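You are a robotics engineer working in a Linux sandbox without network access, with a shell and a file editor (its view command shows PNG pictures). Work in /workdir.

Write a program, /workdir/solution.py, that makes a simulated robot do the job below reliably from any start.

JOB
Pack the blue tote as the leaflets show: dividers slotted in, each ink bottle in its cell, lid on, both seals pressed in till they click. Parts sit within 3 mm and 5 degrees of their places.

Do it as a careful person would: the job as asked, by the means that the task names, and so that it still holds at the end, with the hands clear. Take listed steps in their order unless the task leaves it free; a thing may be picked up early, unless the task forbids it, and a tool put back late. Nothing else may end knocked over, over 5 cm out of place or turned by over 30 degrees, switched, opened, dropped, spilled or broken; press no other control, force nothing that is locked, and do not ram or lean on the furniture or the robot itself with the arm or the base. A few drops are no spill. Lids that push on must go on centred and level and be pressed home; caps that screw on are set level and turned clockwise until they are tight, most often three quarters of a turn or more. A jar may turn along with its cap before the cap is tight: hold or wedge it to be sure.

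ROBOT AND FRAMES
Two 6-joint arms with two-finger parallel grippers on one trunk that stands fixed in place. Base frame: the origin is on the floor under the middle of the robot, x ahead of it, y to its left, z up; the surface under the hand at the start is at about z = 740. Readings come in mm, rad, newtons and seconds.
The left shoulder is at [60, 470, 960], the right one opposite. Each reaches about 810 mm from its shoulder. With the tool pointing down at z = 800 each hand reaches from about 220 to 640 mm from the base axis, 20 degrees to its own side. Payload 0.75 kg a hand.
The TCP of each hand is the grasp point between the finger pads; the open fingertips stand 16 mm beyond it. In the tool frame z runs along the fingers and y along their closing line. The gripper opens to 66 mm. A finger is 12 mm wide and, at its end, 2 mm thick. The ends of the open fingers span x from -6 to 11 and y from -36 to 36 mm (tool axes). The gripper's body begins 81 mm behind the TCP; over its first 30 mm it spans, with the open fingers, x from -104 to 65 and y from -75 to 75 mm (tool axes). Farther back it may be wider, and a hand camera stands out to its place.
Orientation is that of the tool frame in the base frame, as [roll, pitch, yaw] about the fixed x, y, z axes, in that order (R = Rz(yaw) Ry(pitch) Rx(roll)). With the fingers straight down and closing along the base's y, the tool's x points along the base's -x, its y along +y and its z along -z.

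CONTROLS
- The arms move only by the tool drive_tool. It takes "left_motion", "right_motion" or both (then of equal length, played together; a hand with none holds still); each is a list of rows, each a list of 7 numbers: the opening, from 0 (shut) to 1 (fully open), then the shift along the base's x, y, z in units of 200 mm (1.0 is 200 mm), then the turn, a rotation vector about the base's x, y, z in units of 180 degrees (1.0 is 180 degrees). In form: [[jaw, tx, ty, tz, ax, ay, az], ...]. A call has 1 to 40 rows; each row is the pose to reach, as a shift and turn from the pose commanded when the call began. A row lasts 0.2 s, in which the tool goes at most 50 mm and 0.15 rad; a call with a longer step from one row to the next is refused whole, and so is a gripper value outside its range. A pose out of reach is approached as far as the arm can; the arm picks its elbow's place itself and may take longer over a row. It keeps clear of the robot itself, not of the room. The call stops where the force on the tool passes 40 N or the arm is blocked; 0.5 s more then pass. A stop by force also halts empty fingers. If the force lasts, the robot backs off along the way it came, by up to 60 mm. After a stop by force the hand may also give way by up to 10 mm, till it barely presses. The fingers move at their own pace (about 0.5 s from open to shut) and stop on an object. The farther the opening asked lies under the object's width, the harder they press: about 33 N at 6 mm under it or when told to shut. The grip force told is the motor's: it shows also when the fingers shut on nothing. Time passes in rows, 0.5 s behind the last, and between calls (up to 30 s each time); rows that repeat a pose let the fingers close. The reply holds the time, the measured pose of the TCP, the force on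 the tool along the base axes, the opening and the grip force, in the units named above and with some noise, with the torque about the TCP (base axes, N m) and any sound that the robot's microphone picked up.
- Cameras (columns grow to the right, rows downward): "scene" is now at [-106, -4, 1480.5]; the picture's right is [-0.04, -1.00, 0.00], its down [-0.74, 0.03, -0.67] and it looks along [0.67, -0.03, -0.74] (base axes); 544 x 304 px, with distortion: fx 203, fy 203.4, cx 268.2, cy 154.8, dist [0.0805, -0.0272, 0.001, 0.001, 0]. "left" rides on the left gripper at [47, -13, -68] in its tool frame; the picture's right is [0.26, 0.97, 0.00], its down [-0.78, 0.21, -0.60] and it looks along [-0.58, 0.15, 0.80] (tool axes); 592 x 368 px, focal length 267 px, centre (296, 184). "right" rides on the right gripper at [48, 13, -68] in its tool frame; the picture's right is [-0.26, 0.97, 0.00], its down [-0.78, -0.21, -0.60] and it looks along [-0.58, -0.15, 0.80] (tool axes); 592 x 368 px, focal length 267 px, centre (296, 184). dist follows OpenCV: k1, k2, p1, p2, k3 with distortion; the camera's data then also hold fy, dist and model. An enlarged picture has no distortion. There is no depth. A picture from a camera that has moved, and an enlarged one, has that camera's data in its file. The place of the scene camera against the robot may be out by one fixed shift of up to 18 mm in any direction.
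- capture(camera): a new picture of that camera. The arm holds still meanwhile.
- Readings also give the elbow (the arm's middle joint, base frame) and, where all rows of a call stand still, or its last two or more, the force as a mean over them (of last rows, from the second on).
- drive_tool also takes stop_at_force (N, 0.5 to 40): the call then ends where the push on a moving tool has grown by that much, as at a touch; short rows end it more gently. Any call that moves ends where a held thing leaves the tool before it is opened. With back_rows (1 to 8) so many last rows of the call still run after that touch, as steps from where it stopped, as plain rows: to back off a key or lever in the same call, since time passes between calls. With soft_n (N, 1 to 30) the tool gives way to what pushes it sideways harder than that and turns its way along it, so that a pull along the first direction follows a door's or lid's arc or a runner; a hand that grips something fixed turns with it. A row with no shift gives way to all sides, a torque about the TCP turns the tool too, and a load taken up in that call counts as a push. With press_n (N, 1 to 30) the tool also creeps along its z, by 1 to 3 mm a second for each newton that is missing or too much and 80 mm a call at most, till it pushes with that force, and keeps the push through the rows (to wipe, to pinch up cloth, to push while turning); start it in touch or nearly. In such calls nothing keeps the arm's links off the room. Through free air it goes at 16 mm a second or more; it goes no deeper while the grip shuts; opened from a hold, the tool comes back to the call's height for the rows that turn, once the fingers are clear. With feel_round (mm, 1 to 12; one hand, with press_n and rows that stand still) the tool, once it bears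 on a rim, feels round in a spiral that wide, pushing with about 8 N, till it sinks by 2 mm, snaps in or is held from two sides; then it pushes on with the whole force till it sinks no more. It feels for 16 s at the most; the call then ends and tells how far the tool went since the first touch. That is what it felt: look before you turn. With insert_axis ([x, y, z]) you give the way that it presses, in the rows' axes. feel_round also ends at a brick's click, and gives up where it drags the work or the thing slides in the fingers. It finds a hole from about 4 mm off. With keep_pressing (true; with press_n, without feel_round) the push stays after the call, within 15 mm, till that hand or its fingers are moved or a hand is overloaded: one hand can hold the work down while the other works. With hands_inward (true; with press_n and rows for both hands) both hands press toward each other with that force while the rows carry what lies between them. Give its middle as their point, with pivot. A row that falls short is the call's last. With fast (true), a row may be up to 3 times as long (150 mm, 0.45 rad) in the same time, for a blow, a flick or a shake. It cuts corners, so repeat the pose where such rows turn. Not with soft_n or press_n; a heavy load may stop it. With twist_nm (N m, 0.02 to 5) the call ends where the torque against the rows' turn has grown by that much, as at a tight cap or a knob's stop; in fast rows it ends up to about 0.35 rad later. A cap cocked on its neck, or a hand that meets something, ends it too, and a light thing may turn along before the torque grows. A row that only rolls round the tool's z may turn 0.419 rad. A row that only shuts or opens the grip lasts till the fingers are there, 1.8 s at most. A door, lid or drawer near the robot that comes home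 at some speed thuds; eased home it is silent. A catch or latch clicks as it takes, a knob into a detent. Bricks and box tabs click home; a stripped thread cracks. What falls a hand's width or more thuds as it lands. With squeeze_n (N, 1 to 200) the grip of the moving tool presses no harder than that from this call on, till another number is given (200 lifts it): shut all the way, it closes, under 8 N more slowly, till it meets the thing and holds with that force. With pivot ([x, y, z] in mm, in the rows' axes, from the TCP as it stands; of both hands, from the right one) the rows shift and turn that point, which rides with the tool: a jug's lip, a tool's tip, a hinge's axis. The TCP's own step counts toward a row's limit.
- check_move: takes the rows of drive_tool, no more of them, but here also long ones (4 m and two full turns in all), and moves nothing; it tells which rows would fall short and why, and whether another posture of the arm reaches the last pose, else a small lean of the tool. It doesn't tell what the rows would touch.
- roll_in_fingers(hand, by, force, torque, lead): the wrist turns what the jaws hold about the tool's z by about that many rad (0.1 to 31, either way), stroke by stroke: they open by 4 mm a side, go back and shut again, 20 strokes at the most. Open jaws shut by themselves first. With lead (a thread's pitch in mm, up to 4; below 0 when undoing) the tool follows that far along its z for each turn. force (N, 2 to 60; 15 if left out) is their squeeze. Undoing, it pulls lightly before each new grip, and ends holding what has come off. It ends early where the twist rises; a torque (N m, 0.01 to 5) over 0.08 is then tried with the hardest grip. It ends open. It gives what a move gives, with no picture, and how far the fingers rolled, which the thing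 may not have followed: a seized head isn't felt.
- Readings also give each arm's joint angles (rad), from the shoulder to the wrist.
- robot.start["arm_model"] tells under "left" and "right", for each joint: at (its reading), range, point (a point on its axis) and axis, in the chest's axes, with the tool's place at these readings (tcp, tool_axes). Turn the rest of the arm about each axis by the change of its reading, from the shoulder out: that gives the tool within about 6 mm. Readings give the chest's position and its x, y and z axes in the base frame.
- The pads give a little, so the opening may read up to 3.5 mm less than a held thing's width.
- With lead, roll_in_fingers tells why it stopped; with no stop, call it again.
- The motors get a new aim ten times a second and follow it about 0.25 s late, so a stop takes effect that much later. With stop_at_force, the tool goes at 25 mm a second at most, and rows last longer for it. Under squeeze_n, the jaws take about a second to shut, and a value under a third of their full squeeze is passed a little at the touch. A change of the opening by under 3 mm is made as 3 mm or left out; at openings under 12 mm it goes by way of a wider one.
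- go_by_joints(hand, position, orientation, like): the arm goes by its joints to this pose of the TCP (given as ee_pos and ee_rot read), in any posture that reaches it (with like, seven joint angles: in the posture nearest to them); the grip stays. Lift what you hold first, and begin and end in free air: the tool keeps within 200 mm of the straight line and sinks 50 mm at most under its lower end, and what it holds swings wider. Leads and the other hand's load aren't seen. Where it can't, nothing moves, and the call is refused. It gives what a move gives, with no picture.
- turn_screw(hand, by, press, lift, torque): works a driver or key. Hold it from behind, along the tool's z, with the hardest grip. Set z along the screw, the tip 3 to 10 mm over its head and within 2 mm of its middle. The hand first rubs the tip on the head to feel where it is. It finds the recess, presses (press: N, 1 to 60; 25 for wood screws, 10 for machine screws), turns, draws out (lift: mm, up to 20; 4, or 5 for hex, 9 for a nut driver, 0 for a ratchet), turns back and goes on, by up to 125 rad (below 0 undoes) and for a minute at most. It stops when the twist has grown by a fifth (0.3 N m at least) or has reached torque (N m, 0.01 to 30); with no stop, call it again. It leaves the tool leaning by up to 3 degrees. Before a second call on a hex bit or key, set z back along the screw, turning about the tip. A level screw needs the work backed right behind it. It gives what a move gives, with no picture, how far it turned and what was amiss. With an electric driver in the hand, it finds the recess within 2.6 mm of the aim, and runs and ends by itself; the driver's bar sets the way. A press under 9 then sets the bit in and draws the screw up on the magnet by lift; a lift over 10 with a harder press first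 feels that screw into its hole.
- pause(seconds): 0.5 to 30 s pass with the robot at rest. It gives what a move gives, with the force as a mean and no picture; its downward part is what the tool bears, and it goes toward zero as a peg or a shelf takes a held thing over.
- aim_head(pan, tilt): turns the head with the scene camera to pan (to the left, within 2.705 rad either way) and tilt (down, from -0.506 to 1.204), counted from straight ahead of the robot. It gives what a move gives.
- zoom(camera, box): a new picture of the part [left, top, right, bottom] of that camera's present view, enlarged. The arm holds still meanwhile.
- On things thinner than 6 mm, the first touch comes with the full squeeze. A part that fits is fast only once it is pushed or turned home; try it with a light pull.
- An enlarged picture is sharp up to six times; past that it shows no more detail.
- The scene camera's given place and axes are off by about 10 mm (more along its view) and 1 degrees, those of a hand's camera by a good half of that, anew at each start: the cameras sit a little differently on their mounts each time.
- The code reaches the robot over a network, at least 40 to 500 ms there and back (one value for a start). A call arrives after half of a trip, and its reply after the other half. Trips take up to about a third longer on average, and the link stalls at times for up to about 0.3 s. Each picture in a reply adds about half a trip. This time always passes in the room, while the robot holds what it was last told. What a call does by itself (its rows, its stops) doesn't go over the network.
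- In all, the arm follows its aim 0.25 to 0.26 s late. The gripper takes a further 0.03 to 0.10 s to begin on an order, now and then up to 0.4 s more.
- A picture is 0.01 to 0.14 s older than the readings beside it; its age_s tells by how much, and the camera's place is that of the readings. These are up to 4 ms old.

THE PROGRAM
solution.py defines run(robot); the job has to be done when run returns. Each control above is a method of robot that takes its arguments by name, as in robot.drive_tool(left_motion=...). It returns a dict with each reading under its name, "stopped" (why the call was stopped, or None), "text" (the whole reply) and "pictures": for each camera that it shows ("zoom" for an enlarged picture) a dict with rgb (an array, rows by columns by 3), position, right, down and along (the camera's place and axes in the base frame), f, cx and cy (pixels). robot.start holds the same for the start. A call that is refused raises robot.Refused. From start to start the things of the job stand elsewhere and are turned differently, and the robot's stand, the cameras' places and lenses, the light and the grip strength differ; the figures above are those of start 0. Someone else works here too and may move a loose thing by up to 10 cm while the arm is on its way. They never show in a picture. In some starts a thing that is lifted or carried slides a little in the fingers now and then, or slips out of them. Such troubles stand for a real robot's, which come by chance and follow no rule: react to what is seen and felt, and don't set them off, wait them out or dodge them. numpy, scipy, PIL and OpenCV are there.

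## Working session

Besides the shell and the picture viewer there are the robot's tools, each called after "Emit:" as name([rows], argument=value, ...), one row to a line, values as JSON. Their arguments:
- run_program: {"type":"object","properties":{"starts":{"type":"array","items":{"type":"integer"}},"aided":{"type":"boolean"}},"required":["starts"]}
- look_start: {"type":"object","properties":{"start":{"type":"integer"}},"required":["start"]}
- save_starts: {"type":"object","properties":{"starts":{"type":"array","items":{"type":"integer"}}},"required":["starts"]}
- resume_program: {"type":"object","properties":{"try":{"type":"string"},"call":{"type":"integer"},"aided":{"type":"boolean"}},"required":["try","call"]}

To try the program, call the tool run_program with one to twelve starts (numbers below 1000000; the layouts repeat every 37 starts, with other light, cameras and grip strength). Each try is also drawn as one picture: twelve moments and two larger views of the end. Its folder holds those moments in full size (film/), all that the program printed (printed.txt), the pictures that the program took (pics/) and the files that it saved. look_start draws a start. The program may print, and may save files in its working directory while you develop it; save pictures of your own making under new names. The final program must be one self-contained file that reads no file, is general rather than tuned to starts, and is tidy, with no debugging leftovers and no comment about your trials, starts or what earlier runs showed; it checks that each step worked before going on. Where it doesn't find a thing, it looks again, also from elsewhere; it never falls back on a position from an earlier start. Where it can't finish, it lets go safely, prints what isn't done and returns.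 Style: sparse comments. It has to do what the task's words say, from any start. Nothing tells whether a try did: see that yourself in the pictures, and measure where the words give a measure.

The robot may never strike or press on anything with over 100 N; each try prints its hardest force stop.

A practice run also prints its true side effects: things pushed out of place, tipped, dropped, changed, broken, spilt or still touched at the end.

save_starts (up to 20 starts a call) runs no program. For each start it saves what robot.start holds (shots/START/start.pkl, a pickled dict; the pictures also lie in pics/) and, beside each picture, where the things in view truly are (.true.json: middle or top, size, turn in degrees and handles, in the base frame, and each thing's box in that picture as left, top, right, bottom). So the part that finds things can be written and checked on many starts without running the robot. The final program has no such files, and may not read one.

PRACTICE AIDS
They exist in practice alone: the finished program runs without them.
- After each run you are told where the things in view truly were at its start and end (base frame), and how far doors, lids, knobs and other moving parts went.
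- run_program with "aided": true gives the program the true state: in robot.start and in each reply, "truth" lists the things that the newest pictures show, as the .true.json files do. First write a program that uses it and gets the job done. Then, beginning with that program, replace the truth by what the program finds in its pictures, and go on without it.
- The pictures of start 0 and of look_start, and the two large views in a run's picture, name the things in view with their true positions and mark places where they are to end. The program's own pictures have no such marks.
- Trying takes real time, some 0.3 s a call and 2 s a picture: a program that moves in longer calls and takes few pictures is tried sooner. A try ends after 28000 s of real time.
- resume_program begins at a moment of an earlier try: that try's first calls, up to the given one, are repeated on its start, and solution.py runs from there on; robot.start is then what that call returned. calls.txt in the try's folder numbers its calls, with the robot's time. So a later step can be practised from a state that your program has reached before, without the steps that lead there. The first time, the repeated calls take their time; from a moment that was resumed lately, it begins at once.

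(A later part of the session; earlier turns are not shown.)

```bash
cd /workdir && cat src/c_shapes.py src/d_see.py
```

```text
# ---------------------------------------------------------------- shapes

class Solid:
    """A convex body."""

    def __init__(self, corners):
        self.corners = np.array(corners, float)
        self.hull = ConvexHull(self.corners)
        self.planes = np.unique(self.hull.equations.round(5), axis=0)
        self.middle = (self.corners.min(0) + self.corners.max(0)) / 2
        self.radius = np.linalg.norm(self.corners - self.middle, axis=1).max()

    def distance(self, P):
        return (P @ self.planes[:, :3].T + self.planes[:, 3]).max(-1)

    def hides(self, eye, P, grow):
        a, b = (Q @ self.planes[:, :3].T + self.planes[:, 3] - grow for Q in (eye, P))
        t = a / np.where(a == b, 1e-9, a - b)
        enter, leave = np.where(a > 0, t, 0).max(1), np.where(b > 0, t, 1).min(1)
        return (enter < leave) & ~((a > 0) & (b > 0)).any(1)

    def skin(self, step):
        """Points on the surface, about step apart."""
        P = []
        for tri in self.corners[self.hull.simplices]:
            n = int(np.ptp(tri, axis=0).max() / step * 2) + 1
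            P.append(np.array([(i, j, n - i - j) for i in range(n + 1) for j in range(n + 1 - i)]) @ tri / n)
        P = np.vstack([self.corners] + P)
        return P[np.unique(np.round(P / step), axis=0, return_index=True)[1]]


def block(xs, ys, zs):
    return Solid(list(itertools.product(xs, ys, zs)))


def lattice(xs, ys, zs, step):
    return np.array(list(itertools.product(*(np.arange(low, high + 1, step) for low, high in (xs, ys, zs)))))


def lathe(profile):
    return Solid([(r * np.cos(a), r * np.sin(a), z) for r, z in profile for a in np.arange(16) * np.pi / 8])


def stroke(a, b, outward, step=5.0):
    """Edge samples: point, direction, and the way that leads off the face."""
    a, b = np.array(a, float), np.array(b, float)
    n = max(1, round(norm(b - a) / step))
    return np.array([np.r_[a + (b - a) * (i + 0.5) / n, unit(b - a), outward] for i in range(n)])


def rims(corners, across, step=4.0):
    """Both rims of a plate, each sample with the normals of its two faces; the corners run round across."""
    corners, rows = np.array(corners, float), []
    for a, b in zip(corners, np.roll(corners, -1, 0)):
        side = unit(np.cross(b - a, across))
        for d in (across, -across):
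            samples = stroke(a + d, b + d, unit(side + unit(d)), step)
            rows.append(np.c_[samples, np.tile(np.r_[side, unit(d)], (len(samples), 1))])
    return np.vstack(rows)


def slab(hx, hy, low, high, step=5.0):
    return rims([(x, y, (low + high) / 2) for x, y in ((-hx, -hy), (hx, -hy), (hx, hy), (-hx, hy))], Z * (high - low) / 2, step)


def frame(hx, hy, z, way=1, step=5.0):
    return np.vstack([stroke((-hx, s * hy, z), (hx, s * hy, z), s * way * Y, step) for s in (1, -1)]
                     + [stroke((s * hx, -hy, z), (s * hx, hy, z), s * way * X, step) for s in (1, -1)])


def ring(r, z, x=0.0, way=1, n=24):
    a = np.arange(n) * 2 * np.pi / n
    c, s, o = np.cos(a), np.sin(a), np.zeros(n)
    return np.c_[x + r * c, r * s, o + z, -s, c, o, way * c, way * s, o]


def outline(profile, eye, step):
    """The silhouette of a convex turned body as seen from eye."""
    r, z = np.array([(0, profile[0][1])] + profile + [(0, profile[-1][1])], float).T
    normal = unit(np.c_[np.diff(z), -np.diff(r)])
    cos = (r[1:] - normal[:, 1] * (eye[2] - z[1:]) / np.maximum(normal[:, 0], 1e-9)) / np.hypot(eye[0], eye[1])
    limit, rows = np.arccos(np.clip(cos, -1, 1)), []
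    for i in range(1, len(profile) + 1):
        for s in (1, -1):
            n = int(abs(limit[i] - limit[i - 1]) * r[i] / step)
            out = unit(normal[i] + normal[i - 1])
            rows += [(s * (limit[i - 1] + (limit[i] - limit[i - 1]) * (k + 0.5) / n), r[i], z[i], 0, 1, 0, *out) for k in range(n)]
            dr, dz = r[i + 1] - r[i], z[i + 1] - z[i]
            n = max(1, round(np.hypot(dr, dz) / step)) if 0 < limit[i] < np.pi and dz else 0
            rows += [(s * limit[i], r[i] + dr * (k + 0.5) / n, z[i] + dz * (k + 0.5) / n, dr, 0, dz, *normal[i]) for k in range(n)]
    a, r, z, dr, da, dz, nr, nz = np.reshape(rows, (-1, 8)).T
    c, s = np.cos(a + np.arctan2(eye[1], eye[0])), np.sin(a + np.arctan2(eye[1], eye[0]))
    return np.c_[r * c, r * s, z, unit(np.c_[dr * c - da * s, dr * s + da * c, dz]), nr * c, nr * s, nz]


class Shape:
    def __init__(self, name, colour, solids, edges=(), plates=(), profiles=(), step=3.0, label=()):
        self.name, self.colour, self.solids, self.profiles, self.step = name, colour, solids, profiles, step
        self.tints, self.label = [colour] * bool(colour) + ["grey"] * bool(label), np.vstack([np.zeros((0, 9)), *label])
        self.lines, self.plates = np.vstack([np.zeros((0, 9)), *edges]), np.vstack([np.zeros((0, 15)), *plates])
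        self.corners = np.vstack([s.corners for s in solids])
        self.middle = (self.corners.min(0) + self.corners.max(0)) / 2
        self.radius = np.linalg.norm(self.corners - self.middle, axis=1).max()
        self.turns = np.array([pose(R=rz(a)) for a in np.linspace(0, 2 * np.pi, 24 if profiles else 2, False)])

    def skin(self):
        return np.vstack([s.skin(min(10, self.radius / 5)) for s in self.solids])

    def core(self):
        """Points a little inside the surface."""
        P = np.vstack([s.middle + 0.7 * (s.skin(self.radius / 5) - s.middle) for s in self.solids])
        return P[::len(P) // 120 + 1]

    def edges(self, eye):
        P, ray = self.plates, eye - self.plates[:, :3]
        contour = (P[:, 9:12] * ray).sum(1) * (P[:, 12:] * ray).sum(1) < 0
        facing = (unit(eye - self.label[:, :3]) * unit(self.label[:, :3] * [1, 1, 0])).sum(1) > 0.2
        return np.vstack([self.lines, P[contour, :9], self.label[facing]] + [outline(p, eye, self.step) for p in self.profiles])

    def hides(self, eye, P, grow):
        hit = np.zeros(len(P), bool)
        rays = unit(P - eye)
        for s in self.solids:
            near = ~hit & (np.linalg.norm(np.cross(rays, s.middle - eye), axis=1) < s.radius + 2 * abs(grow))
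            if near.any():
                hit[near] = s.hides(eye, P[near], grow)
        return hit


RIM, FLOOR, HOLE, PITCH = 86.0, 4.0, 147.0, 64.0
SIGNS = list(itertools.product((1, -1), repeat=2))

TOTE = Shape("tote", "blue",
             [block((-132, 132), (-68, 68), (0, FLOOR))]
             + [block((-134, 134), (64 * s, 70 * s), (0, RIM)) for s in (1, -1)]
             + [block((128 * s, 134 * s), (-70, 70), (0, RIM)) for s in (1, -1)]
             + [block((134 * s, 162 * s), (-40, 40), (RIM - 8, RIM)) for s in (1, -1)],
             [frame(128, 64, RIM, -1)]
             + [stroke((-134, 70 * s, RIM), (134, 70 * s, RIM), s * Y) for s in (1, -1)]
             + [stroke((162 * s, -40, RIM), (162 * s, 40, RIM), s * X) for s in (1, -1)]
             + [stroke((136 * s, 40 * t, RIM), (162 * s, 40 * t, RIM), t * Y) for s, t in SIGNS]
             + [stroke((134 * s, 42 * t, RIM), (134 * s, 70 * t, RIM), s * X) for s, t in SIGNS])

BODY = [(25, 0), (26, 1.2), (26, 44), (24.6, 47), (20, 50), (13, 53.5)]
CAP = [(15, 53.3), (15, 72.6)]
LABEL = [np.c_[ring(26.35, z, n=48)[:, :6], [way * Z] * 48] for z, way in ((11.3, -1), (31.9, 1))]
BOTTLE = {c: Shape(c + " bottle", c, [lathe(BODY), lathe(CAP)], profiles=[BODY, CAP], label=LABEL)
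          for c in ("green", "yellow", "black", "red")}
BOTTLES = tuple(BOTTLE.values())
HEAD, STEM = [(9, 16), (9, 30.4), (7.6, 32)], [(1.5, 0), (3, 3), (3, 16)]
SEAL = Shape("seal", "orange", [lathe(HEAD), lathe(STEM)], profiles=[HEAD, STEM], step=1.2)
LID = Shape("lid", "grey", [block((-162, 162), (-70, 70), (6, 10)), block((-45, 45), (-7.3, 7.3), (10, 34)),
                            block((-127, 127), (-63, 63), (0, 6))],
            [frame(44.5, 6.3, 33), ring(4.2, 10, HOLE, -1, 12), ring(4.2, 10, -HOLE, -1, 12)], [slab(162, 70, 6, 10)])
RACK = Shape("rack", "card", [block((-150, 150), (-50, 50), (0, 8))]
             + [block((x - 6, x + 6), (-48, 48), (8, 20)) for x in (-113, -39, 39, 113)],
             [frame(150, 50, 8)], [row for row in slab(150, 50, 0, 8) if row[2] < 1])
HOLDER = Shape("holder", "card", [block((-48, 48), (-17, 17), (0, 22))], plates=[slab(48, 17, 0, 22, 3)])


def divider(name, half, bottom, top):
    corners = [(-half, 8), (3 - half, 0), *bottom, (half - 3, 0), (half, 8), (half, 52), *top, (-half, 52)]
    solid = Solid([(x, y, z) for x, z in corners for y in (-2, 2)])
    return Shape(name, "card", [solid], plates=[rims([(x, 0, z) for x, z in corners], -2 * Y, 3)])


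LONG = divider("long divider", 125, [], [(x + d, z) for x in (PITCH, 0, -PITCH)
                                         for d, z in ((4, 52), (2.4, 49), (2.4, 26), (-2.4, 26), (-2.4, 49), (-4, 52))])
SHORT = divider("short divider", 61, [(-4.5, 0), (-2.4, 3), (-2.4, 27), (2.4, 27), (2.4, 3), (4.5, 0)], [])
DIVIDERS = (LONG, SHORT)
TRUNK = Shape("trunk", None, [block((-300, 177), (-640, 640), (700, 838))])

FINGER = [(x, y, z) for xs, ys, z in (((-2, 8), (0, 1.5), 15.5), ((-21.5, 18), (0, 25), -40)) for x in xs for y in ys]
KNUCKLE = [(x, y, z) for xs, ys, z in (((-20, 18), (0, 23), -35), ((-26, 28), (0, 28), -48), ((-28, 28), (0, 30), -81))
           for x in xs for y in ys]
HOUSING = [block((-30, 30), (-75, 75), (-111, -81)), block((-104, -30), (-24, 24), (-135, -81)),
           block((-35, 35), (-35, 35), (-200, -111)), block((30, 66), (-26, 26), (-100, -68))]


@functools.lru_cache(None)
def gripper(opening, fingers_only=False):
    solids, edges = [] if fingers_only else list(HOUSING), []
    for s in (1, -1):
        place = lambda p: (p[0], s * (opening / 2 + p[1]), p[2])
        solids += [Solid([place(p) for p in part]) for part in (FINGER, KNUCKLE)]
        edges += [stroke(place((8.44, 2.33, 14)), place((13.63, 13.93, -12)), s * Y, 1.5),
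                  stroke(place((-1, 0, 15.5)), place((7, 0, 15.5)), Z, 1.0),
                  stroke(place((-2.49, 0.14, 13)), place((-14.46, 3.49, -20)), -s * Y, 1.5)]
    return Shape("gripper", None, solids, edges)


# ---------------------------------------------------------------- pictures

# Each colour is a stretch in (log red/green, log blue/green), with its width.
HUES = {"table": ((0.24, -0.05), (0.40, -0.12), 0.10), "red": ((0.62, -0.05), (1.7, -0.2), 0.16),
        "orange": ((0.6, -0.42), (1.0, -1.6), 0.19), "card": ((0.11, -0.28), (0.33, -0.68), 0.15),
        "yellow": ((0.05, -0.5), (0.3, -2.0), 0.17), "green": ((-0.35, -0.22), (-1.3, -0.8), 0.19),
        "blue": ((-0.15, 0.09), (-0.5, 0.32), 0.13), "grey": ((0.02, 0.0), (-0.08, 0.02), 0.11)}
TABLE_HUE = np.array([0.30, -0.08])


def chroma(rgb):
    level = np.log(np.asarray(rgb, np.float32) + 6)
    return level[..., ::2] - level[..., 1:2]


def hue_charts():
    """For each colour, how well each hue fits it, on a grid of 0.01 from -3 on."""
    hue, like = np.stack(np.meshgrid(*[np.arange(-3, 3, 0.01)] * 2), -1), {}
    for colour, (a, b, width) in HUES.items():
        along = np.subtract(b, a)
        t = np.clip((hue - a) @ along / (along @ along), 0, 1)
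        like[colour] = 1 / (1 + (((hue - a - t[..., None] * along) / width) ** 2).sum(-1) ** 2)
    best = np.max(list(like.values()), 0)
    return {colour: (v * v / best).astype(np.float32) for colour, v in like.items()}


CHARTS = hue_charts()


def lookup(image, uv):
    at = (uv - 0.5).astype(np.float32)
    return cv2.remap(image, at[..., 0], at[..., 1], cv2.INTER_LINEAR, borderMode=cv2.BORDER_REPLICATE)


def camera_of(picture):
    u, _, v = np.linalg.svd(np.c_[picture["right"], picture["down"], picture["along"]])
    return pose(picture["position"], u @ v)


class View:
    """A picture, its camera's pose, and the bodies that stood in the room at the time."""

    def __init__(self, picture, camera, q=None):
        self.rgb = np.asarray(picture["rgb"], np.float32)
        self.f, self.centre = picture["f"], np.array([picture["cx"], picture["cy"]])
        self.size = np.array(self.rgb.shape[1::-1])
        self.camera, self.q = camera, q
        self.pose = self.told = camera_of(picture)
        self.bodies, self.cast, self.level, self.maps = [], np.zeros(2, np.float32), 160.0, {}
        self.vague, self.trimmed = [], False

    def project(self, P):
        C = (np.asarray(P, float) - self.pose[:3, 3]) @ self.pose[:3, :3]
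        return self.centre + self.f * C[..., :2] / np.maximum(C[..., 2:], 5)

    def inside(self, uv, margin=2):
        return ((uv > margin) & (uv < self.size - margin)).all(-1)

    def covered(self, P, but=None, grow=1.0):
        hit = np.zeros(len(P), bool)
        for owner, shape, T in self.bodies:
            if owner is not but:
                hit |= shape.hides(apply(inv(T), self.pose[:3, 3]), apply(inv(T), P), grow + 4 * (owner in self.vague))
        return hit

    def blot(self, image, P):
        """Clears the image where the convex body with these corners shows."""
        C = apply(inv(self.pose), P)
        ahead, behind = C[C[:, 2] > 10], C[C[:, 2] <= 10]
        if len(ahead):
            C = np.vstack([ahead] + [a + (b - a) * (a[2] - 10) / (a[2] - b[2]) for a in ahead for b in behind])
            uv = self.centre + self.f * C[:, :2] / C[:, 2:]
            outline = cv2.convexHull(np.clip(uv, -30000, 30000).astype(np.int32))
            cv2.fillConvexPoly(image, outline, 0)
            cv2.polylines(image, [outline], True, 0, 3)

    def member(self, colour):
        if colour not in self.maps:
            rgb = cv2.GaussianBlur(self.rgb, (0, 0), 0.7)
            like = lookup(CHARTS["grey" if colour == "black" else colour], (chroma(rgb) - self.cast + 3) * 100)
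            if colour == "black":
                like = np.maximum(like / (1 + (rgb[..., 0] / (1.5 * self.level)) ** 8), 1 / (1 + (rgb.max(2) / (0.3 * self.level)) ** 6))
            self.maps[colour] = like
        return self.maps[colour]

    def steps(self, uv, normal, reach, tints, keep=4):
        """The strongest colour steps along each normal: their places and how much they look like the part's edge."""
        s = np.arange(-reach - 2, reach + 2.1, 0.5)
        rays, side = uv[:, None] + s[:, None] * normal[:, None], normal[:, None, ::-1] * [1, -1]
        rgb = sum(lookup(self.rgb, rays + k * side) for k in (-1.5, 0, 1.5)) / 3
        g = np.linalg.norm(rgb[:, 2:] - rgb[:, :-2], axis=2)
        a, b, c = g[:, 2:-4], g[:, 3:-3], g[:, 4:-2]
        weight = np.where((b >= a) & (b > c), b * b / (b * b + 60), 0)
        if tints:
            glare = np.clip((rgb.min(2) - 160) / 50, 0, 1)
            own, light = np.max([glare] + [lookup(self.member(colour), rays) for colour in tints], 0), rgb.sum(2)
            darker = np.where(light[:, 7:-1] < light[:, 1:-7], 0.9, 0.4)
            weight = weight * (0.1 + 0.9 * np.sqrt(own[:, 1:-7])) * np.maximum(1 - own[:, 7:-1], darker)
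        place = s[4:-4] + np.clip(0.25 * (a - c) / np.minimum(a - 2 * b + c, -1e-6), -0.25, 0.25)
        best = np.argsort(-(weight + 1e-4 * b * (weight > 0)), 1)[:, :keep]
        return np.take_along_axis(place, best, 1), np.take_along_axis(weight, best, 1)


class Fit:
    """The pose of a shape that best explains the edges in some views, given a prior pose and its covariance."""

    def __init__(self, shape, prior, doubt, views, but=None):
        self.shape, self.views, self.but = shape, views, but
        w, V = np.linalg.eigh(doubt)
        self.root = V * np.sqrt(np.maximum(w, 1e-12))
        self.pose, self.count, self.expected, self.share, self.info = prior, 0, 0, 0.0, np.zeros((6, 6))
        self.matched = [0] * len(views)
        rng = np.random.default_rng(0)
        for reach, blur, draws in ((1, 0.3, 2500), (0.5, 0.15, 1500), (0.15, 0.06, 0), (0.05, 0, 0), (0, 0, 0)):
            rows = [r for r in (self.sample(k, reach) for k in range(len(views))) if r]
            if not rows:
                self.count, self.share = 0, 0.0
                return
            J, place, weight, spread, source = (np.concatenate(c) for c in zip(*rows))
            A, width = J @ self.root, np.maximum(0.6, blur * spread)
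            trust = np.minimum(1, 25 / np.bincount(source)[source])
            back = np.linalg.solve(self.root, gap(self.pose, prior))
            starts = [np.zeros(6)]
            if draws:
                tries, some = rng.normal(size=(draws, 6)) * 1.15 * reach, slice(None, None, len(A) // 100 + 1)
                miss = ((place[some] - (tries @ A[some].T)[..., None]) / width[some, None]).astype(np.float32)
                starts += list(tries[np.argsort(-(weight[some] / (1 + miss * miss) ** 2).max(2).sum(1))[:10]])
            _, z, pull = max((self.climb(z, A, place, weight, width, trust, back) for z in starts), key=lambda r: r[0])
            self.pose = self.pose @ nudge(self.root @ z)
        good = pull > 0.45
        self.count, self.expected, self.share = int(good.sum()), len(good), float(good.mean())
        self.matched = [int(good[source == k].sum()) for k in range(len(views))]
        self.info = (J.T * good * trust) @ J / 0.5 ** 2
        self.doubt = self.root @ inv(self.root.T @ self.info @ self.root + np.eye(6)) @ self.root.T

    @property
    def score(self):
        return 2 * self.count - self.expected

    def sure(self, least=14):
        return self.count >= least and self.share > (0.7 if self.shape in (TOTE, LID) else 0.5)

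    def visible(self, view):
        eye = apply(inv(self.pose), view.pose[:3, 3])
        E = self.shape.edges(eye)
        P = apply(self.pose, E[:, :3])
        seen = view.inside(view.project(P))
        if self.shape.colour:
            seen &= ~self.shape.hides(eye, E[:, :3], -0.4) & ~view.covered(P, self.but)
        return E[seen]

    def sample(self, k, reach):
        view = self.views[k]
        E = self.visible(view)
        if len(E) < 4:
            return None
        at = lambda P, T=self.pose: view.project(apply(T, P))
        uv = at(E[:, :3])
        normal = unit(at(E[:, :3] + 0.1 * E[:, 3:6]) - uv)[:, ::-1] * [1, -1]
        normal *= np.where(((at(E[:, :3] + 0.1 * E[:, 6:]) - uv) * normal).sum(1) < 0, -1, 1)[:, None]
        J = np.array([((at(E[:, :3], self.pose @ nudge(1e-4 * e)) - uv) * normal).sum(1) / 1e-4 for e in np.eye(6)]).T
        spread = np.minimum(np.linalg.norm(J @ self.root, axis=1), 20)
        span = int(3 + 2.7 * reach * np.percentile(spread, 90))
        return (J, *view.steps(uv, normal, span, self.shape.tints), spread, np.full(len(E), k))

    @staticmethod
    def climb(z, A, place, weight, width, trust, back):
        for i in range(10):
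            sigma = np.maximum(0.6, width * max(0.45, 0.85 ** i))
            like = weight * np.exp(-0.5 * ((place - (A @ z)[:, None]) / sigma[:, None]) ** 2)
            share = like / (like.sum(1, keepdims=True) + 0.15)
            scale = trust / sigma ** 2
            z = np.linalg.solve((A.T * share.sum(1) * scale) @ A + np.eye(6), A.T @ ((share * place).sum(1) * scale) + back)
        return like.max(1) @ trust - 0.15 * norm(z - back) ** 2, z, share.max(1)


def spread(x, y, z, about_x, about_y, about_z):
    """A covariance from standard deviations in mm and degrees."""
    return np.diag([x, y, z, about_x * DEG, about_y * DEG, about_z * DEG]) ** 2


def resting(thing, mm, deg, height=0.6):
    """The covariance, in its own frame, of a thing that may have slid and turned on a level surface, or in its slot."""
    if thing.shape in DIVIDERS:
        return spread(mm, 0.3, 0.5, 0.7, 0.15, 0.15)
    return moved(spread(mm, mm, height, 0.15, 0.15, deg), inv(pose(apply(thing.pose, thing.shape.middle))) @ thing.pose)


def moved(doubt, T):
    """The covariance of a frame that rides at T on the frame with the given one."""
    J = np.array([gap(T, nudge(1e-5 * e) @ T) / 1e-5 for e in np.eye(6)]).T
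    return J @ doubt @ J.T


# ---------------------------------------------------------------- calibration

class Rig:
    """Joint offsets, camera mounts and the scene camera's error, solved from views of the tote and the fingers."""

    SLOT = {"left": np.arange(12), "right": np.arange(12, 24), "scene": np.arange(24, 30), "tote": np.arange(30, 33)}
    PRIOR = np.array(([1.2 * DEG, 0.5 * DEG, 0.6 * DEG, 2 * DEG, 2 * DEG, 3 * DEG] + [4, 4, 9] + [0.7 * DEG] * 3) * 2
                     + [13, 13, 20] + [0.9 * DEG] * 3 + [40, 40, 5 * DEG])

    def __init__(self, start):
        self.mount = {hand: inv(told(start, hand)) @ camera_of(start["pictures"][hand]) for hand in HANDS}
        self.x, self.doubt, self.seen = np.zeros(33), np.diag(self.PRIOR ** 2), []
        self.head = self.anchor = np.eye(4)
        self.mean, self.weight = self.x, inv(self.doubt)

    def moor(self, anchor):
        """Keeps what is learnt, and goes on with the tote standing near a new anchor."""
        self.doubt[30:], self.doubt[:, 30:] = 0, 0
        self.doubt[30:, 30:] = np.diag(self.PRIOR[30:] ** 2)
        self.x = np.r_[self.x[:30], 0, 0, 0]
        self.anchor, self.mean, self.weight, self.seen = anchor, self.x, inv(self.doubt), []

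    def offset(self, hand):
        return self.x[self.SLOT[hand][:6]]

    def lens(self, hand, x=None):
        return self.mount[hand] @ nudge((self.x if x is None else x)[self.SLOT[hand][6:]])

    def camera(self, name, q, x=None):
        x = self.x if x is None else x
        if name == "scene":
            return self.head @ nudge(x[24:30])
        return forward(name, q + x[self.SLOT[name][:6]]) @ self.lens(name, x)

    def tote(self, x=None):
        return self.anchor @ flat(*(self.x if x is None else x)[30:], 0)

    def predict(self, name, q, fingers, x):
        return inv(self.lens(name, x)) if fingers else inv(self.camera(name, q, x)) @ self.tote(x)

    def slopes(self, name, q, fingers):
        T, J = self.predict(name, q, fingers, self.x), np.zeros((6, 33))
        for i in np.r_[self.SLOT[name], self.SLOT["tote"]]:
            J[:, i] = gap(T, self.predict(name, q, fingers, self.x + 1e-5 * (np.arange(33) == i))) / 1e-5
        return T, J

    def learn(self, view, thing):
        """Fits the tote or the view's own fingers and takes the result in."""
        shape = thing.shape
        key = view.camera, view.q, shape is not TOTE
        T, J = self.slopes(*key)
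        fit = Fit(shape, view.pose @ T, 1.5 * J @ self.doubt @ J.T + spread(1, 1, 1, 0.3, 0.3, 0.3), [view], thing)
        if fit.share < 0.6 or fit.count < 40:
            return False
        T = inv(view.pose) @ fit.pose
        jitter = spread(0.03, 0.03, 0.03, 0.02, 0.02, 0.02)
        if view.camera in HANDS and shape is TOTE:
            jitter += J[:, self.SLOT[view.camera][:6]] @ J[:, self.SLOT[view.camera][:6]].T * 6e-4 ** 2
        self.seen.append((key, T, np.linalg.solve(np.eye(6) + fit.info @ jitter, fit.info)))
        self.solve()
        return True

    def solve(self):
        for i in range(2):
            H, g = self.weight, self.weight @ (self.mean - self.x)
            for k, (key, T, info) in enumerate(self.seen):
                now, J = self.slopes(*key)
                miss = gap(now, T)
                w = 1.0 if i == 0 and k == len(self.seen) - 1 else 1 / (1 + miss @ info @ miss / 40)
                H, g = H + w * J.T @ info @ J, g + w * J.T @ info @ miss
            self.doubt = inv(H)
            self.x = self.x + self.doubt @ g
```

```bash
cd /workdir && cat src/e_plan.py
```

```text
# ---------------------------------------------------------------- planning

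MAP_X, MAP_Y = np.arange(200, 800, 2.0), np.arange(-760, 760, 2.0)
MAP = np.stack(np.meshgrid(MAP_X, MAP_Y, [TABLE], indexing="ij"), -1)[:, :, 0]
CELLS = {(x, y): colour for y, row in ((-32.5, ("green", "yellow", "black", "red")), (32.5, ("red", "black", "yellow", "green")))
         for x, colour in zip((96.5, 32, -32, -96.5), row)}
STEPS = [[(LONG, flat(0, 0, 0, FLOOR))],
         [(SHORT, flat(x, 0, np.pi / 2, FLOOR)) for x in (0, PITCH, -PITCH)],
         [(BOTTLE[colour], flat(x, y, 0, FLOOR)) for colour in BOTTLE for (x, y) in CELLS if CELLS[x, y] == colour],
         [(LID, flat(0, 0, 0, RIM - 6))],
         [(SEAL, flat(x, 0, 0, RIM - 12)) for x in (HOLE, -HOLE)]]
PLACES = [(step, shape, at) for step, places in enumerate(STEPS) for shape, at in places]
STAGE = (0, 0, 1, 2, 2)
BERTHS = np.array([flat(x, y, yaw * DEG) for yaw in (90, 82, 98) for x in range(450, 610, 10) for y in range(-240, 190, 20)])
LYING = {SEAL: pose((22, 0, 9), ry(-np.pi / 2)), **{b: pose((30, 0, 26), ry(-np.pi / 2)) for b in BOTTLES}}
REGRASP, DRAG, MISSING = 4.0, 5.0, 14.0
# What it costs to set a thing down and take it anew, with the same hand and with the other.
DETOURS = {LONG: (np.inf, np.inf), SHORT: (np.inf, np.inf), LID: (REGRASP + 3, np.inf), SEAL: (REGRASP + 1, REGRASP + 2)}


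class Thing:
    """Things of one group move together; place numbers the place in the tote that a packed one has."""

    def __init__(self, shape, where, group=None):
        self.shape, self.pose, self.name, self.place, self.failures = shape, where, shape.name, None, 0
        self.group = shape if shape in (TOTE, RACK) else group


class Relief:
    """The height of everything round some places on a 1 mm grid, grown by several margins."""

    def __init__(self, things, poses):
        places = np.reshape(poses, (-1, 4, 4))[:, :2, 3]
        self.origin = np.maximum(places.min(0) - 220, (130, -850)).round()
        self.size = np.maximum(np.minimum(places.max(0) + 220, (850, 850)) - self.origin, 1).astype(int)
        height = np.full(self.size, 10 * TABLE, np.int16)
        for P in sorted((apply(t.pose, s.corners) for t in things for s in t.shape.solids), key=lambda P: P[:, 2].max()):
            corners = np.round((P[:, :2] - self.origin)[:, ::-1] * 8).astype(np.int32)
            cv2.fillConvexPoly(height, cv2.convexHull(corners), int(10 * P[:, 2].max()), shift=3)
        self.grown = {}
        for margin in range(1, 17):
            height = cv2.dilate(height, cv2.getStructuringElement(cv2.MORPH_CROSS if margin % 2 else cv2.MORPH_RECT, (3, 3)))
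            if margin in (1, 2, 4, 8, 16):
                self.grown[margin] = height.ravel()

    def rise(self, T, points, *margins):
        """How far points that ride on each pose must be raised to keep each margin."""
        T = (pose(np.r_[0.5 - self.origin, 0]) @ T)[:, :3].astype(np.float32)
        P = (T.reshape(-1, 4) @ np.c_[points, np.ones(len(points))].T.astype(np.float32)).reshape(len(T), 3, len(points))
        i, j = (np.clip(P[:, k].astype(np.int32), 0, self.size[k] - 1) for k in (0, 1))
        cells, level = i * int(self.size[1]) + j, (10 * P[:, 2]).astype(np.int16)
        return np.array([(self.grown[m].take(cells) - level).max(1) / 10 + m for m in margins])

    def crowding(self, T, opening):
        """How tight each tool pose is: 0 is roomy, infinite touches."""
        cost = np.zeros(len(T))
        for points, margins, weights in zip(hand_skin(round(opening)), ((1, 2, 4), (4, 8, 16)), ((0.8, 0.3), (1.2, 0.3))):
            for rows in np.array_split(np.flatnonzero(cost < np.inf), len(T) // 100 + 1):
                tight = self.rise(T[rows], points, *margins) > 0
                cost[rows] += np.where(tight[0], np.inf, weights @ tight[1:])
        return cost


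@functools.lru_cache(None)
def hand_skin(opening):
    """Points on the fingers' ends and on the rest of the gripper."""
    solids = gripper(opening).solids
    ends = np.vstack([s.skin(4) for s in solids[-4::2]])
    rest = np.vstack([s.skin(11) for s in solids])
    return ends[ends[:, 2] > -32], rest[(rest[:, 2] < -40) & ((rest[:, 2] > -140) | (rest[:, 2] < -190))]


class Grip:
    """Where the tool stands in a thing's frame when the pads, at depth, close on the point."""

    def __init__(self, point, depth, width, tilt, roll=0.0, askew=0.0, bearing=0.0, cost=0.0, final=True):
        R = rx(askew * DEG) @ leaning(bearing, tilt * DEG, roll)
        self.pose, self.width, self.cost, self.final = pose(point - R @ [3, 0, depth], R), width, cost, final


@functools.lru_cache(None)
def grips(shape):
    rolls, tilts = (0, np.pi), range(-45, 46, 9)
    if shape is SEAL:
        found = [Grip((0, 0, 25), 10.5, 18, t, r, cost=(t - 45) ** 2 / 900) for t in (35, 40, 45, 52, 60, 75, 90) for r in rolls]
        found += [Grip((0, 0, 25), 10.5, 18, t, r, cost=1, final=False) for t in (105, 120, 132, 140) for r in rolls]
        found += [Grip((0, 0, 16), 10, 32, 90, r, bearing=5 * DEG, cost=2, final=False) for r in (np.pi / 2, -np.pi / 2)]
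        found += [Grip((0, 0, 24), 10.5, 21, t, np.pi, a, cost=5, final=False) for t in (41, 50, 130, 139) for a in (-28, 28)]
    elif shape is LID:
        found = [Grip((x, 0, 25), 8, 14.6, t, cost=(t / 40) ** 2 + abs(x) / 12) for x in (0, -15, 15) for t in tilts]
    elif shape is TOTE:
        found = [Grip((x, y, 80), 5, 8, t, cost=(t / 50) ** 2 + abs(x) / 50) for x in (0, -32, 32, -64, 64, -96, 96)
                 for y in (67, -67) for t in tilts]
        found += [Grip((x, 0, 82), 6, 34, t, bearing=np.pi / 2, cost=(t / 50) ** 2) for x in (145, -145) for t in tilts]
    elif shape in DIVIDERS:
        found = [Grip((s * x, 0, 45), 3, 4, t, cost=(t / 40) ** 2 + (x / 70) ** 2) for s in (1, -1) for t in tilts
                 for x in ((16, 42, 88) if shape is LONG else (18, 26, 38))]
    else:
        found = [Grip((0, 0, 65.5), 8, 30, t, r, cost=(t / 45) ** 2) for t in (0, 9, 17, 24, 31, 40, 48, 55, 62, 70) for r in rolls]
        found += [Grip((0, 0, 28), 11, 52, t, r, cost=5, final=False) for t in (72, 90, 108) for r in rolls]
    return [g for g in found
            if min(s.distance(apply(g.pose, hand_skin(round(g.width + 8))[1])).min() for s in shape.solids) > 3]


class Access:
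    """What it costs each hand to hold a shape by each grip, at poses that differ only in place and yaw."""

    def __init__(self, shape, poses, lift=0.0, final=False):
        self.grips, self.poses = grips(shape), np.array(poses)
        ways = [(g, S @ grip.pose) for g, grip in enumerate(self.grips) if grip.final or not final for S in shape.turns]
        ways = [(g, G) for g, G in ways if abs(self.poses[0, 2] @ G[:, 1]) < 0.13 and self.poses[0, 2] @ G[:, 2] < 0.01]
        self.grip, self.ways = np.array([g for g, G in ways], int), np.reshape([G for g, G in ways], (-1, 4, 4))
        T = (self.poses[:, None] @ self.ways).reshape(-1, 4, 4)
        cost = [np.maximum(strain(hand, T), 0.7 * strain(hand, shifted(T, lift * Z))) for hand in HANDS]
        self.cost = np.reshape(cost, (2, len(poses), len(ways))) + [self.grips[g].cost / 2 for g in self.grip]

    def crowd(self, relief, rows=(0,), most=6.0):
        widths = np.array([self.grips[g].width for g in self.grip])
        for width in set(widths):
            p, w = np.nonzero((self.cost[:, rows].min(0) < most) & (widths == width))
            p = np.array(rows)[p]
            self.cost[:, p, w] += relief.crowding(self.poses[p] @ self.ways[w], width + 8)
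        self.cost[self.cost >= most] = np.inf
        return self

    def table(self):
        """The least cost by pose, hand and grip."""
        return np.stack([self.cost[:, :, self.grip == g].min(2, initial=np.inf).T for g in range(len(self.grips))], -1)

    def way(self, p, h, g):
        return self.ways[np.argmin(np.where(self.grip == g, self.cost[h, p], np.inf))]

    def only(self, h, g):
        """The access that is left once a hand has taken hold."""
        held, w = copy.copy(self), np.argmin(np.where(self.grip == g, self.cost[h, 0], np.inf))
        held.cost = np.full_like(self.cost, np.inf)
        held.cost[h, 0, w] = 0
        return held


class Move:
    """One hand takes a thing by the tool pose take and leaves it at goal by the tool pose leave, both in its frame."""

    def __init__(self, thing, source, target, p=0, place=None):
        total = source.table()[0] + target.table()[p]
        h, g = np.unravel_index(total.argmin(), total.shape)
        self.thing, self.place, self.cost, self.hand, self.width = thing, place, total[h, g], HANDS[h], source.grips[g].width
        if self.cost < np.inf:
            self.take, self.leave, self.goal = source.way(0, h, g), target.way(p, h, g), target.poses[p]
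            self.origin, self.hold = source.poses[0], source.only(h, g)


class Push:
    """One hand comes down beside a thing with shut fingers, at the tool pose take in its frame, and shoves it by step."""

    def __init__(self, thing, hand, T, step):
        self.thing, self.hand, self.take, self.step, self.width = thing, hand, inv(thing.pose) @ T, step, 0


class Table:
    """How far each map cell lies from the edges of the free top, and what stands fixed round it."""

    def __init__(self, inland, far):
        self.inland = inland
        leaflets = Solid([(x, y, z) for x, z in ((far, 700), (far + 40, 1000), (far + 200, 700)) for y in (-800, 800)])
        self.fixtures = [Thing(TRUNK, np.eye(4)), Thing(Shape("leaflets", None, [leaflets]), pose((25, 0, 0)))]

    def margin(self, P):
        i, j = (np.clip((P[..., k] - axis[0]) // 2, 0, len(axis) - 1).astype(int) for k, axis in enumerate((MAP_X, MAP_Y)))
        return self.inland[i, j]


def lift_of(shape):
    return 35.0 if shape in (LID, SEAL, TOTE) else 95.0


@functools.lru_cache(None)
def snugness(k):
    """For place k: tool poses in the tote's frame, their grips, and how tight they are in the packed tote."""
    step, shape, at = PLACES[k]
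    T = flat(450, 0, np.pi / 2)
    inside = [Thing(s, T @ a) for i, (n, s, a) in enumerate(PLACES) if n <= step and i != k]
    access = Access(shape, [T @ at], final=True)
    return Relief([Thing(TOTE, T)] + inside, T @ at).crowding(T @ at @ access.ways, access.grips[0].width + 8)


def placing(k, totes):
    """The cost of filling place k, by the tote's pose, hand and grip."""
    step, shape, at = PLACES[k]
    target = Access(shape, totes @ at, lift_of(shape), True)
    target.cost += snugness(k)
    return target.table()


@functools.lru_cache(None)
def placing_at_berths(k):
    return placing(k, BERTHS)


def clearance(thing, totes):
    P = np.vstack([apply(inv(T) @ thing.pose, thing.shape.skin[::2]) for T in totes])
    return np.maximum(np.abs(P[:, 0]) - 134, np.abs(P[:, 1]) - 70).min()


class Planner:
    """Chooses the next move for the things as they stand; begun is a move whose thing is still in the hand."""

    def __init__(self, things, table, begun=None):
        self.things, self.table, self.begun = [t for t in things if not begun or t is not begun.thing], table, begun
        self.tote = next(t for t in things if t.shape is TOTE)
        self.loose = [t for t in things if t.place is None and t.shape not in (TOTE, RACK, HOLDER)]
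        self.todo = [k for k in range(len(PLACES)) if all(t.place != k for t in things)]
        self.now = [k for k in self.todo if PLACES[k][0] == PLACES[self.todo[0]][0]]
        self.top = next((t for t in things if t.shape is LID and t.place is not None), self.tote)
        self.strays = [t for t in self.loose if t in self.things and self.top is self.tote and self.astray(t)]
        self.sources = {begun.thing: begun.hold} if begun else {}
        self.rng = np.random.default_rng(sum(t.failures for t in things))

    def relief(self, poses, without, totes=()):
        return Relief([t for t in self.things + self.table.fixtures if t not in without] + [Thing(LID, T @ flat(0, 0, 0, RIM - 6)) for T in totes], poses)

    def reach(self, thing, where=None):
        """Access for the free hands; after failures, other grips get their turn."""
        access = Access(thing.shape, [thing.pose if where is None else where], 35)
        access.cost += min(1.5, max(0, thing.failures - 1)) * self.rng.random(access.cost.shape)
        if self.begun:
            access.cost[HANDS.index(self.begun.hand)] = np.inf
        return access

    def source(self, thing):
        if thing not in self.sources:
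            self.sources[thing] = self.reach(thing).crowd(self.relief(thing.pose, [thing]), most=10)
        return self.sources[thing]

    def rests(self, thing, keep_off, lying):
        """Free poses on the table, and on the lid once that is on."""
        shape = thing.shape
        step, yaws = (20, 1) if shape in BOTTLES and not lying else (35, 8)
        base = LYING[shape] if lying else np.eye(4)
        poses = np.array([flat(x, y, yaw) @ base for x in np.arange(250, 660, step) for y in np.arange(-600, 600, step)
                          for yaw in np.arange(yaws) * 2 * np.pi / yaws / (2 if shape is LID else 1)])
        poses = poses[self.table.margin(poses[:, :3, 3]) > min(shape.radius, 60) + 35]
        if self.top is not self.tote:
            poses = np.array(list(poses) + [self.tote.pose @ flat(s * x, 0, yaw, RIM + 4) @ base for s in (1, -1) for x in (82, 95, 108)
                                            for yaw in np.arange(16) * np.pi / 8])
        relief = self.relief(poses, [thing], keep_off)
        points = shape.skin[::3]
        points = apply(inv(base), apply(base, points) * [1, 1, 0] + 17 * Z)
        return poses[relief.rise(poses, points, 16)[0] < 0]

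    def stopover(self, thing, onward, keep_off=(), bound=np.inf, lying=False):
        """The move to the free pose from which the onward cost, by hand and grip, is least."""
        poses, source = self.rests(thing, keep_off, lying or thing.shape is SEAL), self.source(thing)
        if not len(poses) or source.table().min() == np.inf:
            return None
        rest = Access(thing.shape, poses, 35)
        later = self.relief(poses, [thing], keep_off[-1:])
        trip = np.linalg.norm(poses[:, :2, 3] - thing.pose[:2, 3], axis=1) / 600
        total = lambda t: (t + source.table()).min((1, 2)) + (t + onward).min((1, 2)) + trip + REGRASP
        hope, best = total(rest.table()), None
        for rows in np.array_split(np.argsort(hope), len(poses) // 16 + 1)[:25]:
            if hope[rows[0]] >= bound - 0.5:
                break
            cost = total(rest.crowd(later, rows).table())[rows]
            if cost.min() < bound:
                bound, best = cost.min(), Move(thing, source, rest, rows[cost.argmin()])
                best.cost = bound
        return best

    def rake(self, seal):
        """The push that brings a hemmed-in seal to where it can be gripped."""
        others, everything = self.relief(seal.pose, [seal]), self.relief(seal.pose, [])
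        draws = self.rng.uniform((0, -0.9, -0.3, 11, -3, -4, 15), (2 * np.pi, 0.9, 0.5, 34, 3, 2, 80), (8000, 7))
        T = np.array([flat(0, 0, way, 0) @ pose((-back, side, up), ry(-lean) @ leaning(np.pi / 2, tilt, k % 2 * np.pi))
                      for k, (way, tilt, lean, back, side, up, far) in enumerate(draws)])
        T = shifted(T, apply(seal.pose, 24 * Z)) @ pose((-3, 0, -15.5))
        strains = np.array([strain(hand, T) for hand in HANDS])
        cost = strains.min(0) + everything.crowding(T, 0) + np.abs(draws[:, 3:]) @ [0.05, 0.2, 0, 0.02]
        for i in np.argsort(cost)[:np.sum(cost < 8)]:
            way, back, far, h = rz(draws[i, 0])[:, 0], draws[i, 3], draws[i, 6], strains[:, i].argmin()
            track, sweep = (np.array([shifted(P, s * way) for s in np.linspace(0, length, 14)])
                            for P, length in ((seal.pose, far), (T[i], far + back - 9)))
            if others.rise(track, SEAL.core, 1).max() < 0 and (others.crowding(sweep, 0) + strain(HANDS[h], sweep)).max() < 5:
                before, after = self.table.margin(track[[0, -1], :3, 3])
                if after > min(40, before + 5) and Access(SEAL, track[-1:], 35).crowd(others).cost.min() < 3.5:
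                    return Push(seal, HANDS[h], T[i], (far + back - 9) * way)
        return None

    def astray(self, thing):
        """Whether the thing is in or on the tote."""
        x, y, z = np.abs(apply(inv(self.tote.pose) @ thing.pose, thing.shape.middle))
        return x < 134 and y < 70 or x < 185 and y < 95 and z > RIM

    def blocks(self, thing, k):
        """Whether the thing is in or over place k."""
        P = apply(inv(self.tote.pose @ PLACES[k][2]) @ thing.pose, thing.shape.core)[:, :2]
        return (np.abs(P) < PLACES[k][1].corners.max(0)[:2] + 3).all(1).mean() > 0.15

    def pack(self):
        """The cheapest move of the present step: straight into the tote, or to a stopover."""
        relief = self.relief(self.tote.pose @ np.array([PLACES[k][2] for k in self.now]), [])
        targets = {k: Access(PLACES[k][1], [self.tote.pose @ PLACES[k][2]], lift_of(PLACES[k][1]), True).crowd(relief) for k in self.now}
        pairs = [(t, k, targets[k]) for k in self.now for t in ([self.begun.thing] if self.begun else self.strays or self.loose)
                 if t.shape is PLACES[k][1] and not any(self.blocks(s, k) for s in self.strays if s is not t)]
        pairs = [(t, k, target) for t, k, target in pairs if not self.begun and self.blocks(t, k)] or pairs
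        best = min((Move(t, self.source(t), target, place=k) for t, k, target in pairs), key=lambda m: m.cost, default=None)
        best = best if best and best.cost < np.inf else None
        for t, k, target in sorted(pairs, key=lambda p: self.source(p[0]).table().min() + p[2].table().min()):
            bound = best.cost - 1 if best else np.inf
            if self.source(t).table().min() + target.table().min() + REGRASP < bound and t.shape not in DIVIDERS:
                best = self.stopover(t, target.table(), bound=bound) or best
        for t, k, target in pairs:
            if not best and t.shape not in DIVIDERS and self.source(t).table().min() > 3:
                best = self.stopover(t, np.minimum(target.table(), 2 * REGRASP))
        return best

    def unload(self, thing):
        """The move that sets the thing down anywhere; a bottle that cannot be stood up is laid down."""
        onward = [0 if grip.final else REGRASP for grip in grips(thing.shape)]
        return self.stopover(thing, onward) or thing.shape in BOTTLES and self.stopover(thing, onward, lying=True)

    def retrieval(self, stray, poses):
        """What it would cost to take the stray thing with the tote at each pose."""
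        access, relief = Access(stray.shape, poses @ inv(self.tote.pose) @ stray.pose, 35), self.relief(stray.pose, [stray])
        tight = [relief.crowding(stray.pose @ way[None], access.grips[g].width + 8)[0] for way, g in zip(access.ways, access.grip)]
        return 2 * (access.cost + tight).min((0, 2), initial=np.inf)

    def outlook(self, poses, forced):
        """What the rest of the job would cost with the tote at its present pose and at each berth."""
        stages, doable = np.zeros((3, len(poses))), np.zeros(len(poses), bool)
        for (step, shape), places in itertools.groupby(self.todo, lambda k: PLACES[k][:2]):
            places = list(places)
            reach = [(self.begun.hold if self.begun and t is self.begun.thing else Access(shape, [t.pose], 35)).table()[0]
                     for t in self.loose if t.shape is shape]
            known = len(reach)
            reach += [np.full((2, 1), REGRASP)] * (len(places) - known)
            regrasp, handover = DETOURS.get(shape, (REGRASP + 1, REGRASP + 2))
            costs = []
            for k in places:
                table = np.concatenate([placing(k, poses[:1]), placing_at_berths(k)])
                costs.append([np.min([(table + r).min((1, 2)), (table.min(2) + r.min(1)).min(1) + regrasp,
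                                      table.min((1, 2)) + handover + forced * MISSING], 0) for r in reach])
            costs = np.minimum(costs, MISSING * (3 if step > 2 else 1))
            doable |= (costs[:, :known] < MISSING).any((0, 1)) & (places[0] in self.now)
            stages[STAGE[step]] += np.min([costs[range(len(places)), order].sum(0)
                                           for order in itertools.permutations(range(len(reach)), len(places))], 0)
        doable &= poses[:, 0, 3] < max(self.tote.pose[0, 3], 560) + 10
        cost = np.zeros(len(poses))
        for stage in range(2, STAGE[PLACES[self.now[0]][0]], -1):
            cost = np.minimum(cost + stages[stage], (cost + stages[stage]).min() + DRAG + (0, 2, 24)[stage])
        return np.where(doable, cost + stages[STAGE[PLACES[self.now[0]][0]]], np.inf)

    def picks(self, thing):
        """The best tool poses for taking the thing, and their costs, if only the rack and the holder stood near."""
        access = Access(thing.shape, [thing.pose], 35)
        access.crowd(self.relief(thing.pose, [t for t in self.things if t.shape not in (RACK, HOLDER)]), most=10)
        cost = access.cost.min(0)[0]
        best = np.argsort(cost)[:min(40, np.sum(cost < np.inf))]
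        return (thing.pose @ access.ways)[best], cost[best] / 3

    def shift(self, barren=()):
        """The move that brings the tote to a better pose or clears the room round it; barren are poses to be left."""
        poses = np.concatenate([[self.tote.pose], BERTHS])
        cost = self.retrieval(self.strays[0], poses) if self.strays else self.outlook(poses, len(barren) > 0)
        start, bound, best = self.tote.pose, np.inf, None
        others = [t for t in self.things if t is not self.tote and t.place is None and t not in self.strays]
        picks = {t: self.picks(t) for t in others if t in self.loose and t.shape not in DIVIDERS}
        empty, bare, closed = (Relief([self.tote, Thing(LID, start @ flat(0, 0, 0, RIM - 6))][:n], start) for n in range(3))
        tight = lambda relief, t, T: (relief.crowding(start @ inv(T) @ picks[t][0], grips(t.shape)[0].width + 8) + picks[t][1]).min(initial=9)
        shut = lambda T: [t for t in picks if tight(closed if t.shape is SEAL else bare, t, T) > tight(empty, t, T) + 1.3]
        way = np.linalg.norm(poses[:, :2, 3] - start[:2, 3], axis=1)
        cost[1:] += DRAG + sum(0.4 if t.shape in DIVIDERS else 2 for t in self.things if t.place is not None) + way[1:] / 200
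        for T in barren:
            cost[np.linalg.norm(poses[:, :2, 3] - T[:2, 3], axis=1) < 30 * len(barren)] = np.inf
        for i in np.argsort(cost):
            if cost[i] >= bound:
                break
            path = line(start, poses[i], 15)
            blockers = [t for t in others if norm(t.pose[:2, 3] - poses[i, :2, 3]) < 200 + t.shape.radius + way[i]
                        and clearance(t, path) < min(12 if t.group else 8, clearance(t, [start]) - 1)]
            total = cost[i] + REGRASP * len(blockers)
            if total >= bound or any(t not in picks or self.source(t).table().min() == np.inf for t in blockers):
                continue
            for t in shut(poses[i]):
                if t not in blockers:
                    free = self.source(t).table().min() < np.inf
                    blockers += [t] * bool(free)
                    total += REGRASP if free else MISSING
            move = self.haul(path, blockers) if i else None
            total += move.cost / 2 if i else 0
            if total < bound:
                bound, best = total, (move, blockers, path)
        move, blockers, path = best or (None, [], None)
        for t in blockers:
            onward = np.min([placing(k, path[-1][None])[0] for k in range(len(PLACES)) if PLACES[k][1] is t.shape], 0)
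            aside = self.stopover(t, np.minimum(onward, REGRASP + 1), path)
            if aside:
                return aside
        return None if blockers else move

    def haul(self, path, cleared):
        """The move that drags the tote along the path, by its wall or by the lid's handle."""
        relief = self.relief(path + [self.tote.pose], [t for t in self.things if t.group is TOTE or t in cleared])
        ends = [self.reach(self.top, T @ inv(self.tote.pose) @ self.top.pose).crowd(relief) for T in (self.tote.pose, path[-1])]
        lever = (self.top.pose @ ends[0].ways)[:, :3, 3] - self.tote.pose[:3, 3]
        step, swing = (path[-1] - self.tote.pose)[:3, 3], 85 * wrap(yaw_of(path[-1]) - yaw_of(self.tote.pose))
        twist = np.abs(np.cross(lever, step)[:, 2] - 85 * swing) + 0.15 * np.maximum(0, -lever @ step)
        weight = 1 + 0.3 * sum(t.place is not None and t.shape in BOTTLES for t in self.things)
        ends[0].cost = ends[1].cost = (ends[0].cost + ends[1].cost + (weight * twist / np.hypot(norm(step), swing) / 70) ** 2) / 2
        return Move(self.top, *ends)

    def next(self, left):
        """left are the poses that the tote has been dragged from since something was last packed."""
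        if self.begun and self.begun.thing.shape not in DIVIDERS:
            return self.pack() or self.unload(self.begun.thing)
        if self.strays and not self.begun:
            return self.pack() or self.strays[0].shape not in DIVIDERS and self.unload(self.strays[0]) or self.shift(left + [self.tote.pose])
        hemmed = [t for t in self.loose if t.shape is SEAL and not self.begun and (t.failures > 2 or self.source(t).table().min() == np.inf)]
        eager = not (left or self.begun) and self.top is self.tote
        move = next(filter(None, map(self.rake, hemmed)), None) or eager and self.shift() or self.pack()
        if not move and (self.begun or any(len(self.picks(t)[0]) for t in self.loose for k in self.now if t.shape is PLACES[k][1])):
            return self.shift(left + [self.tote.pose])
        return move
```

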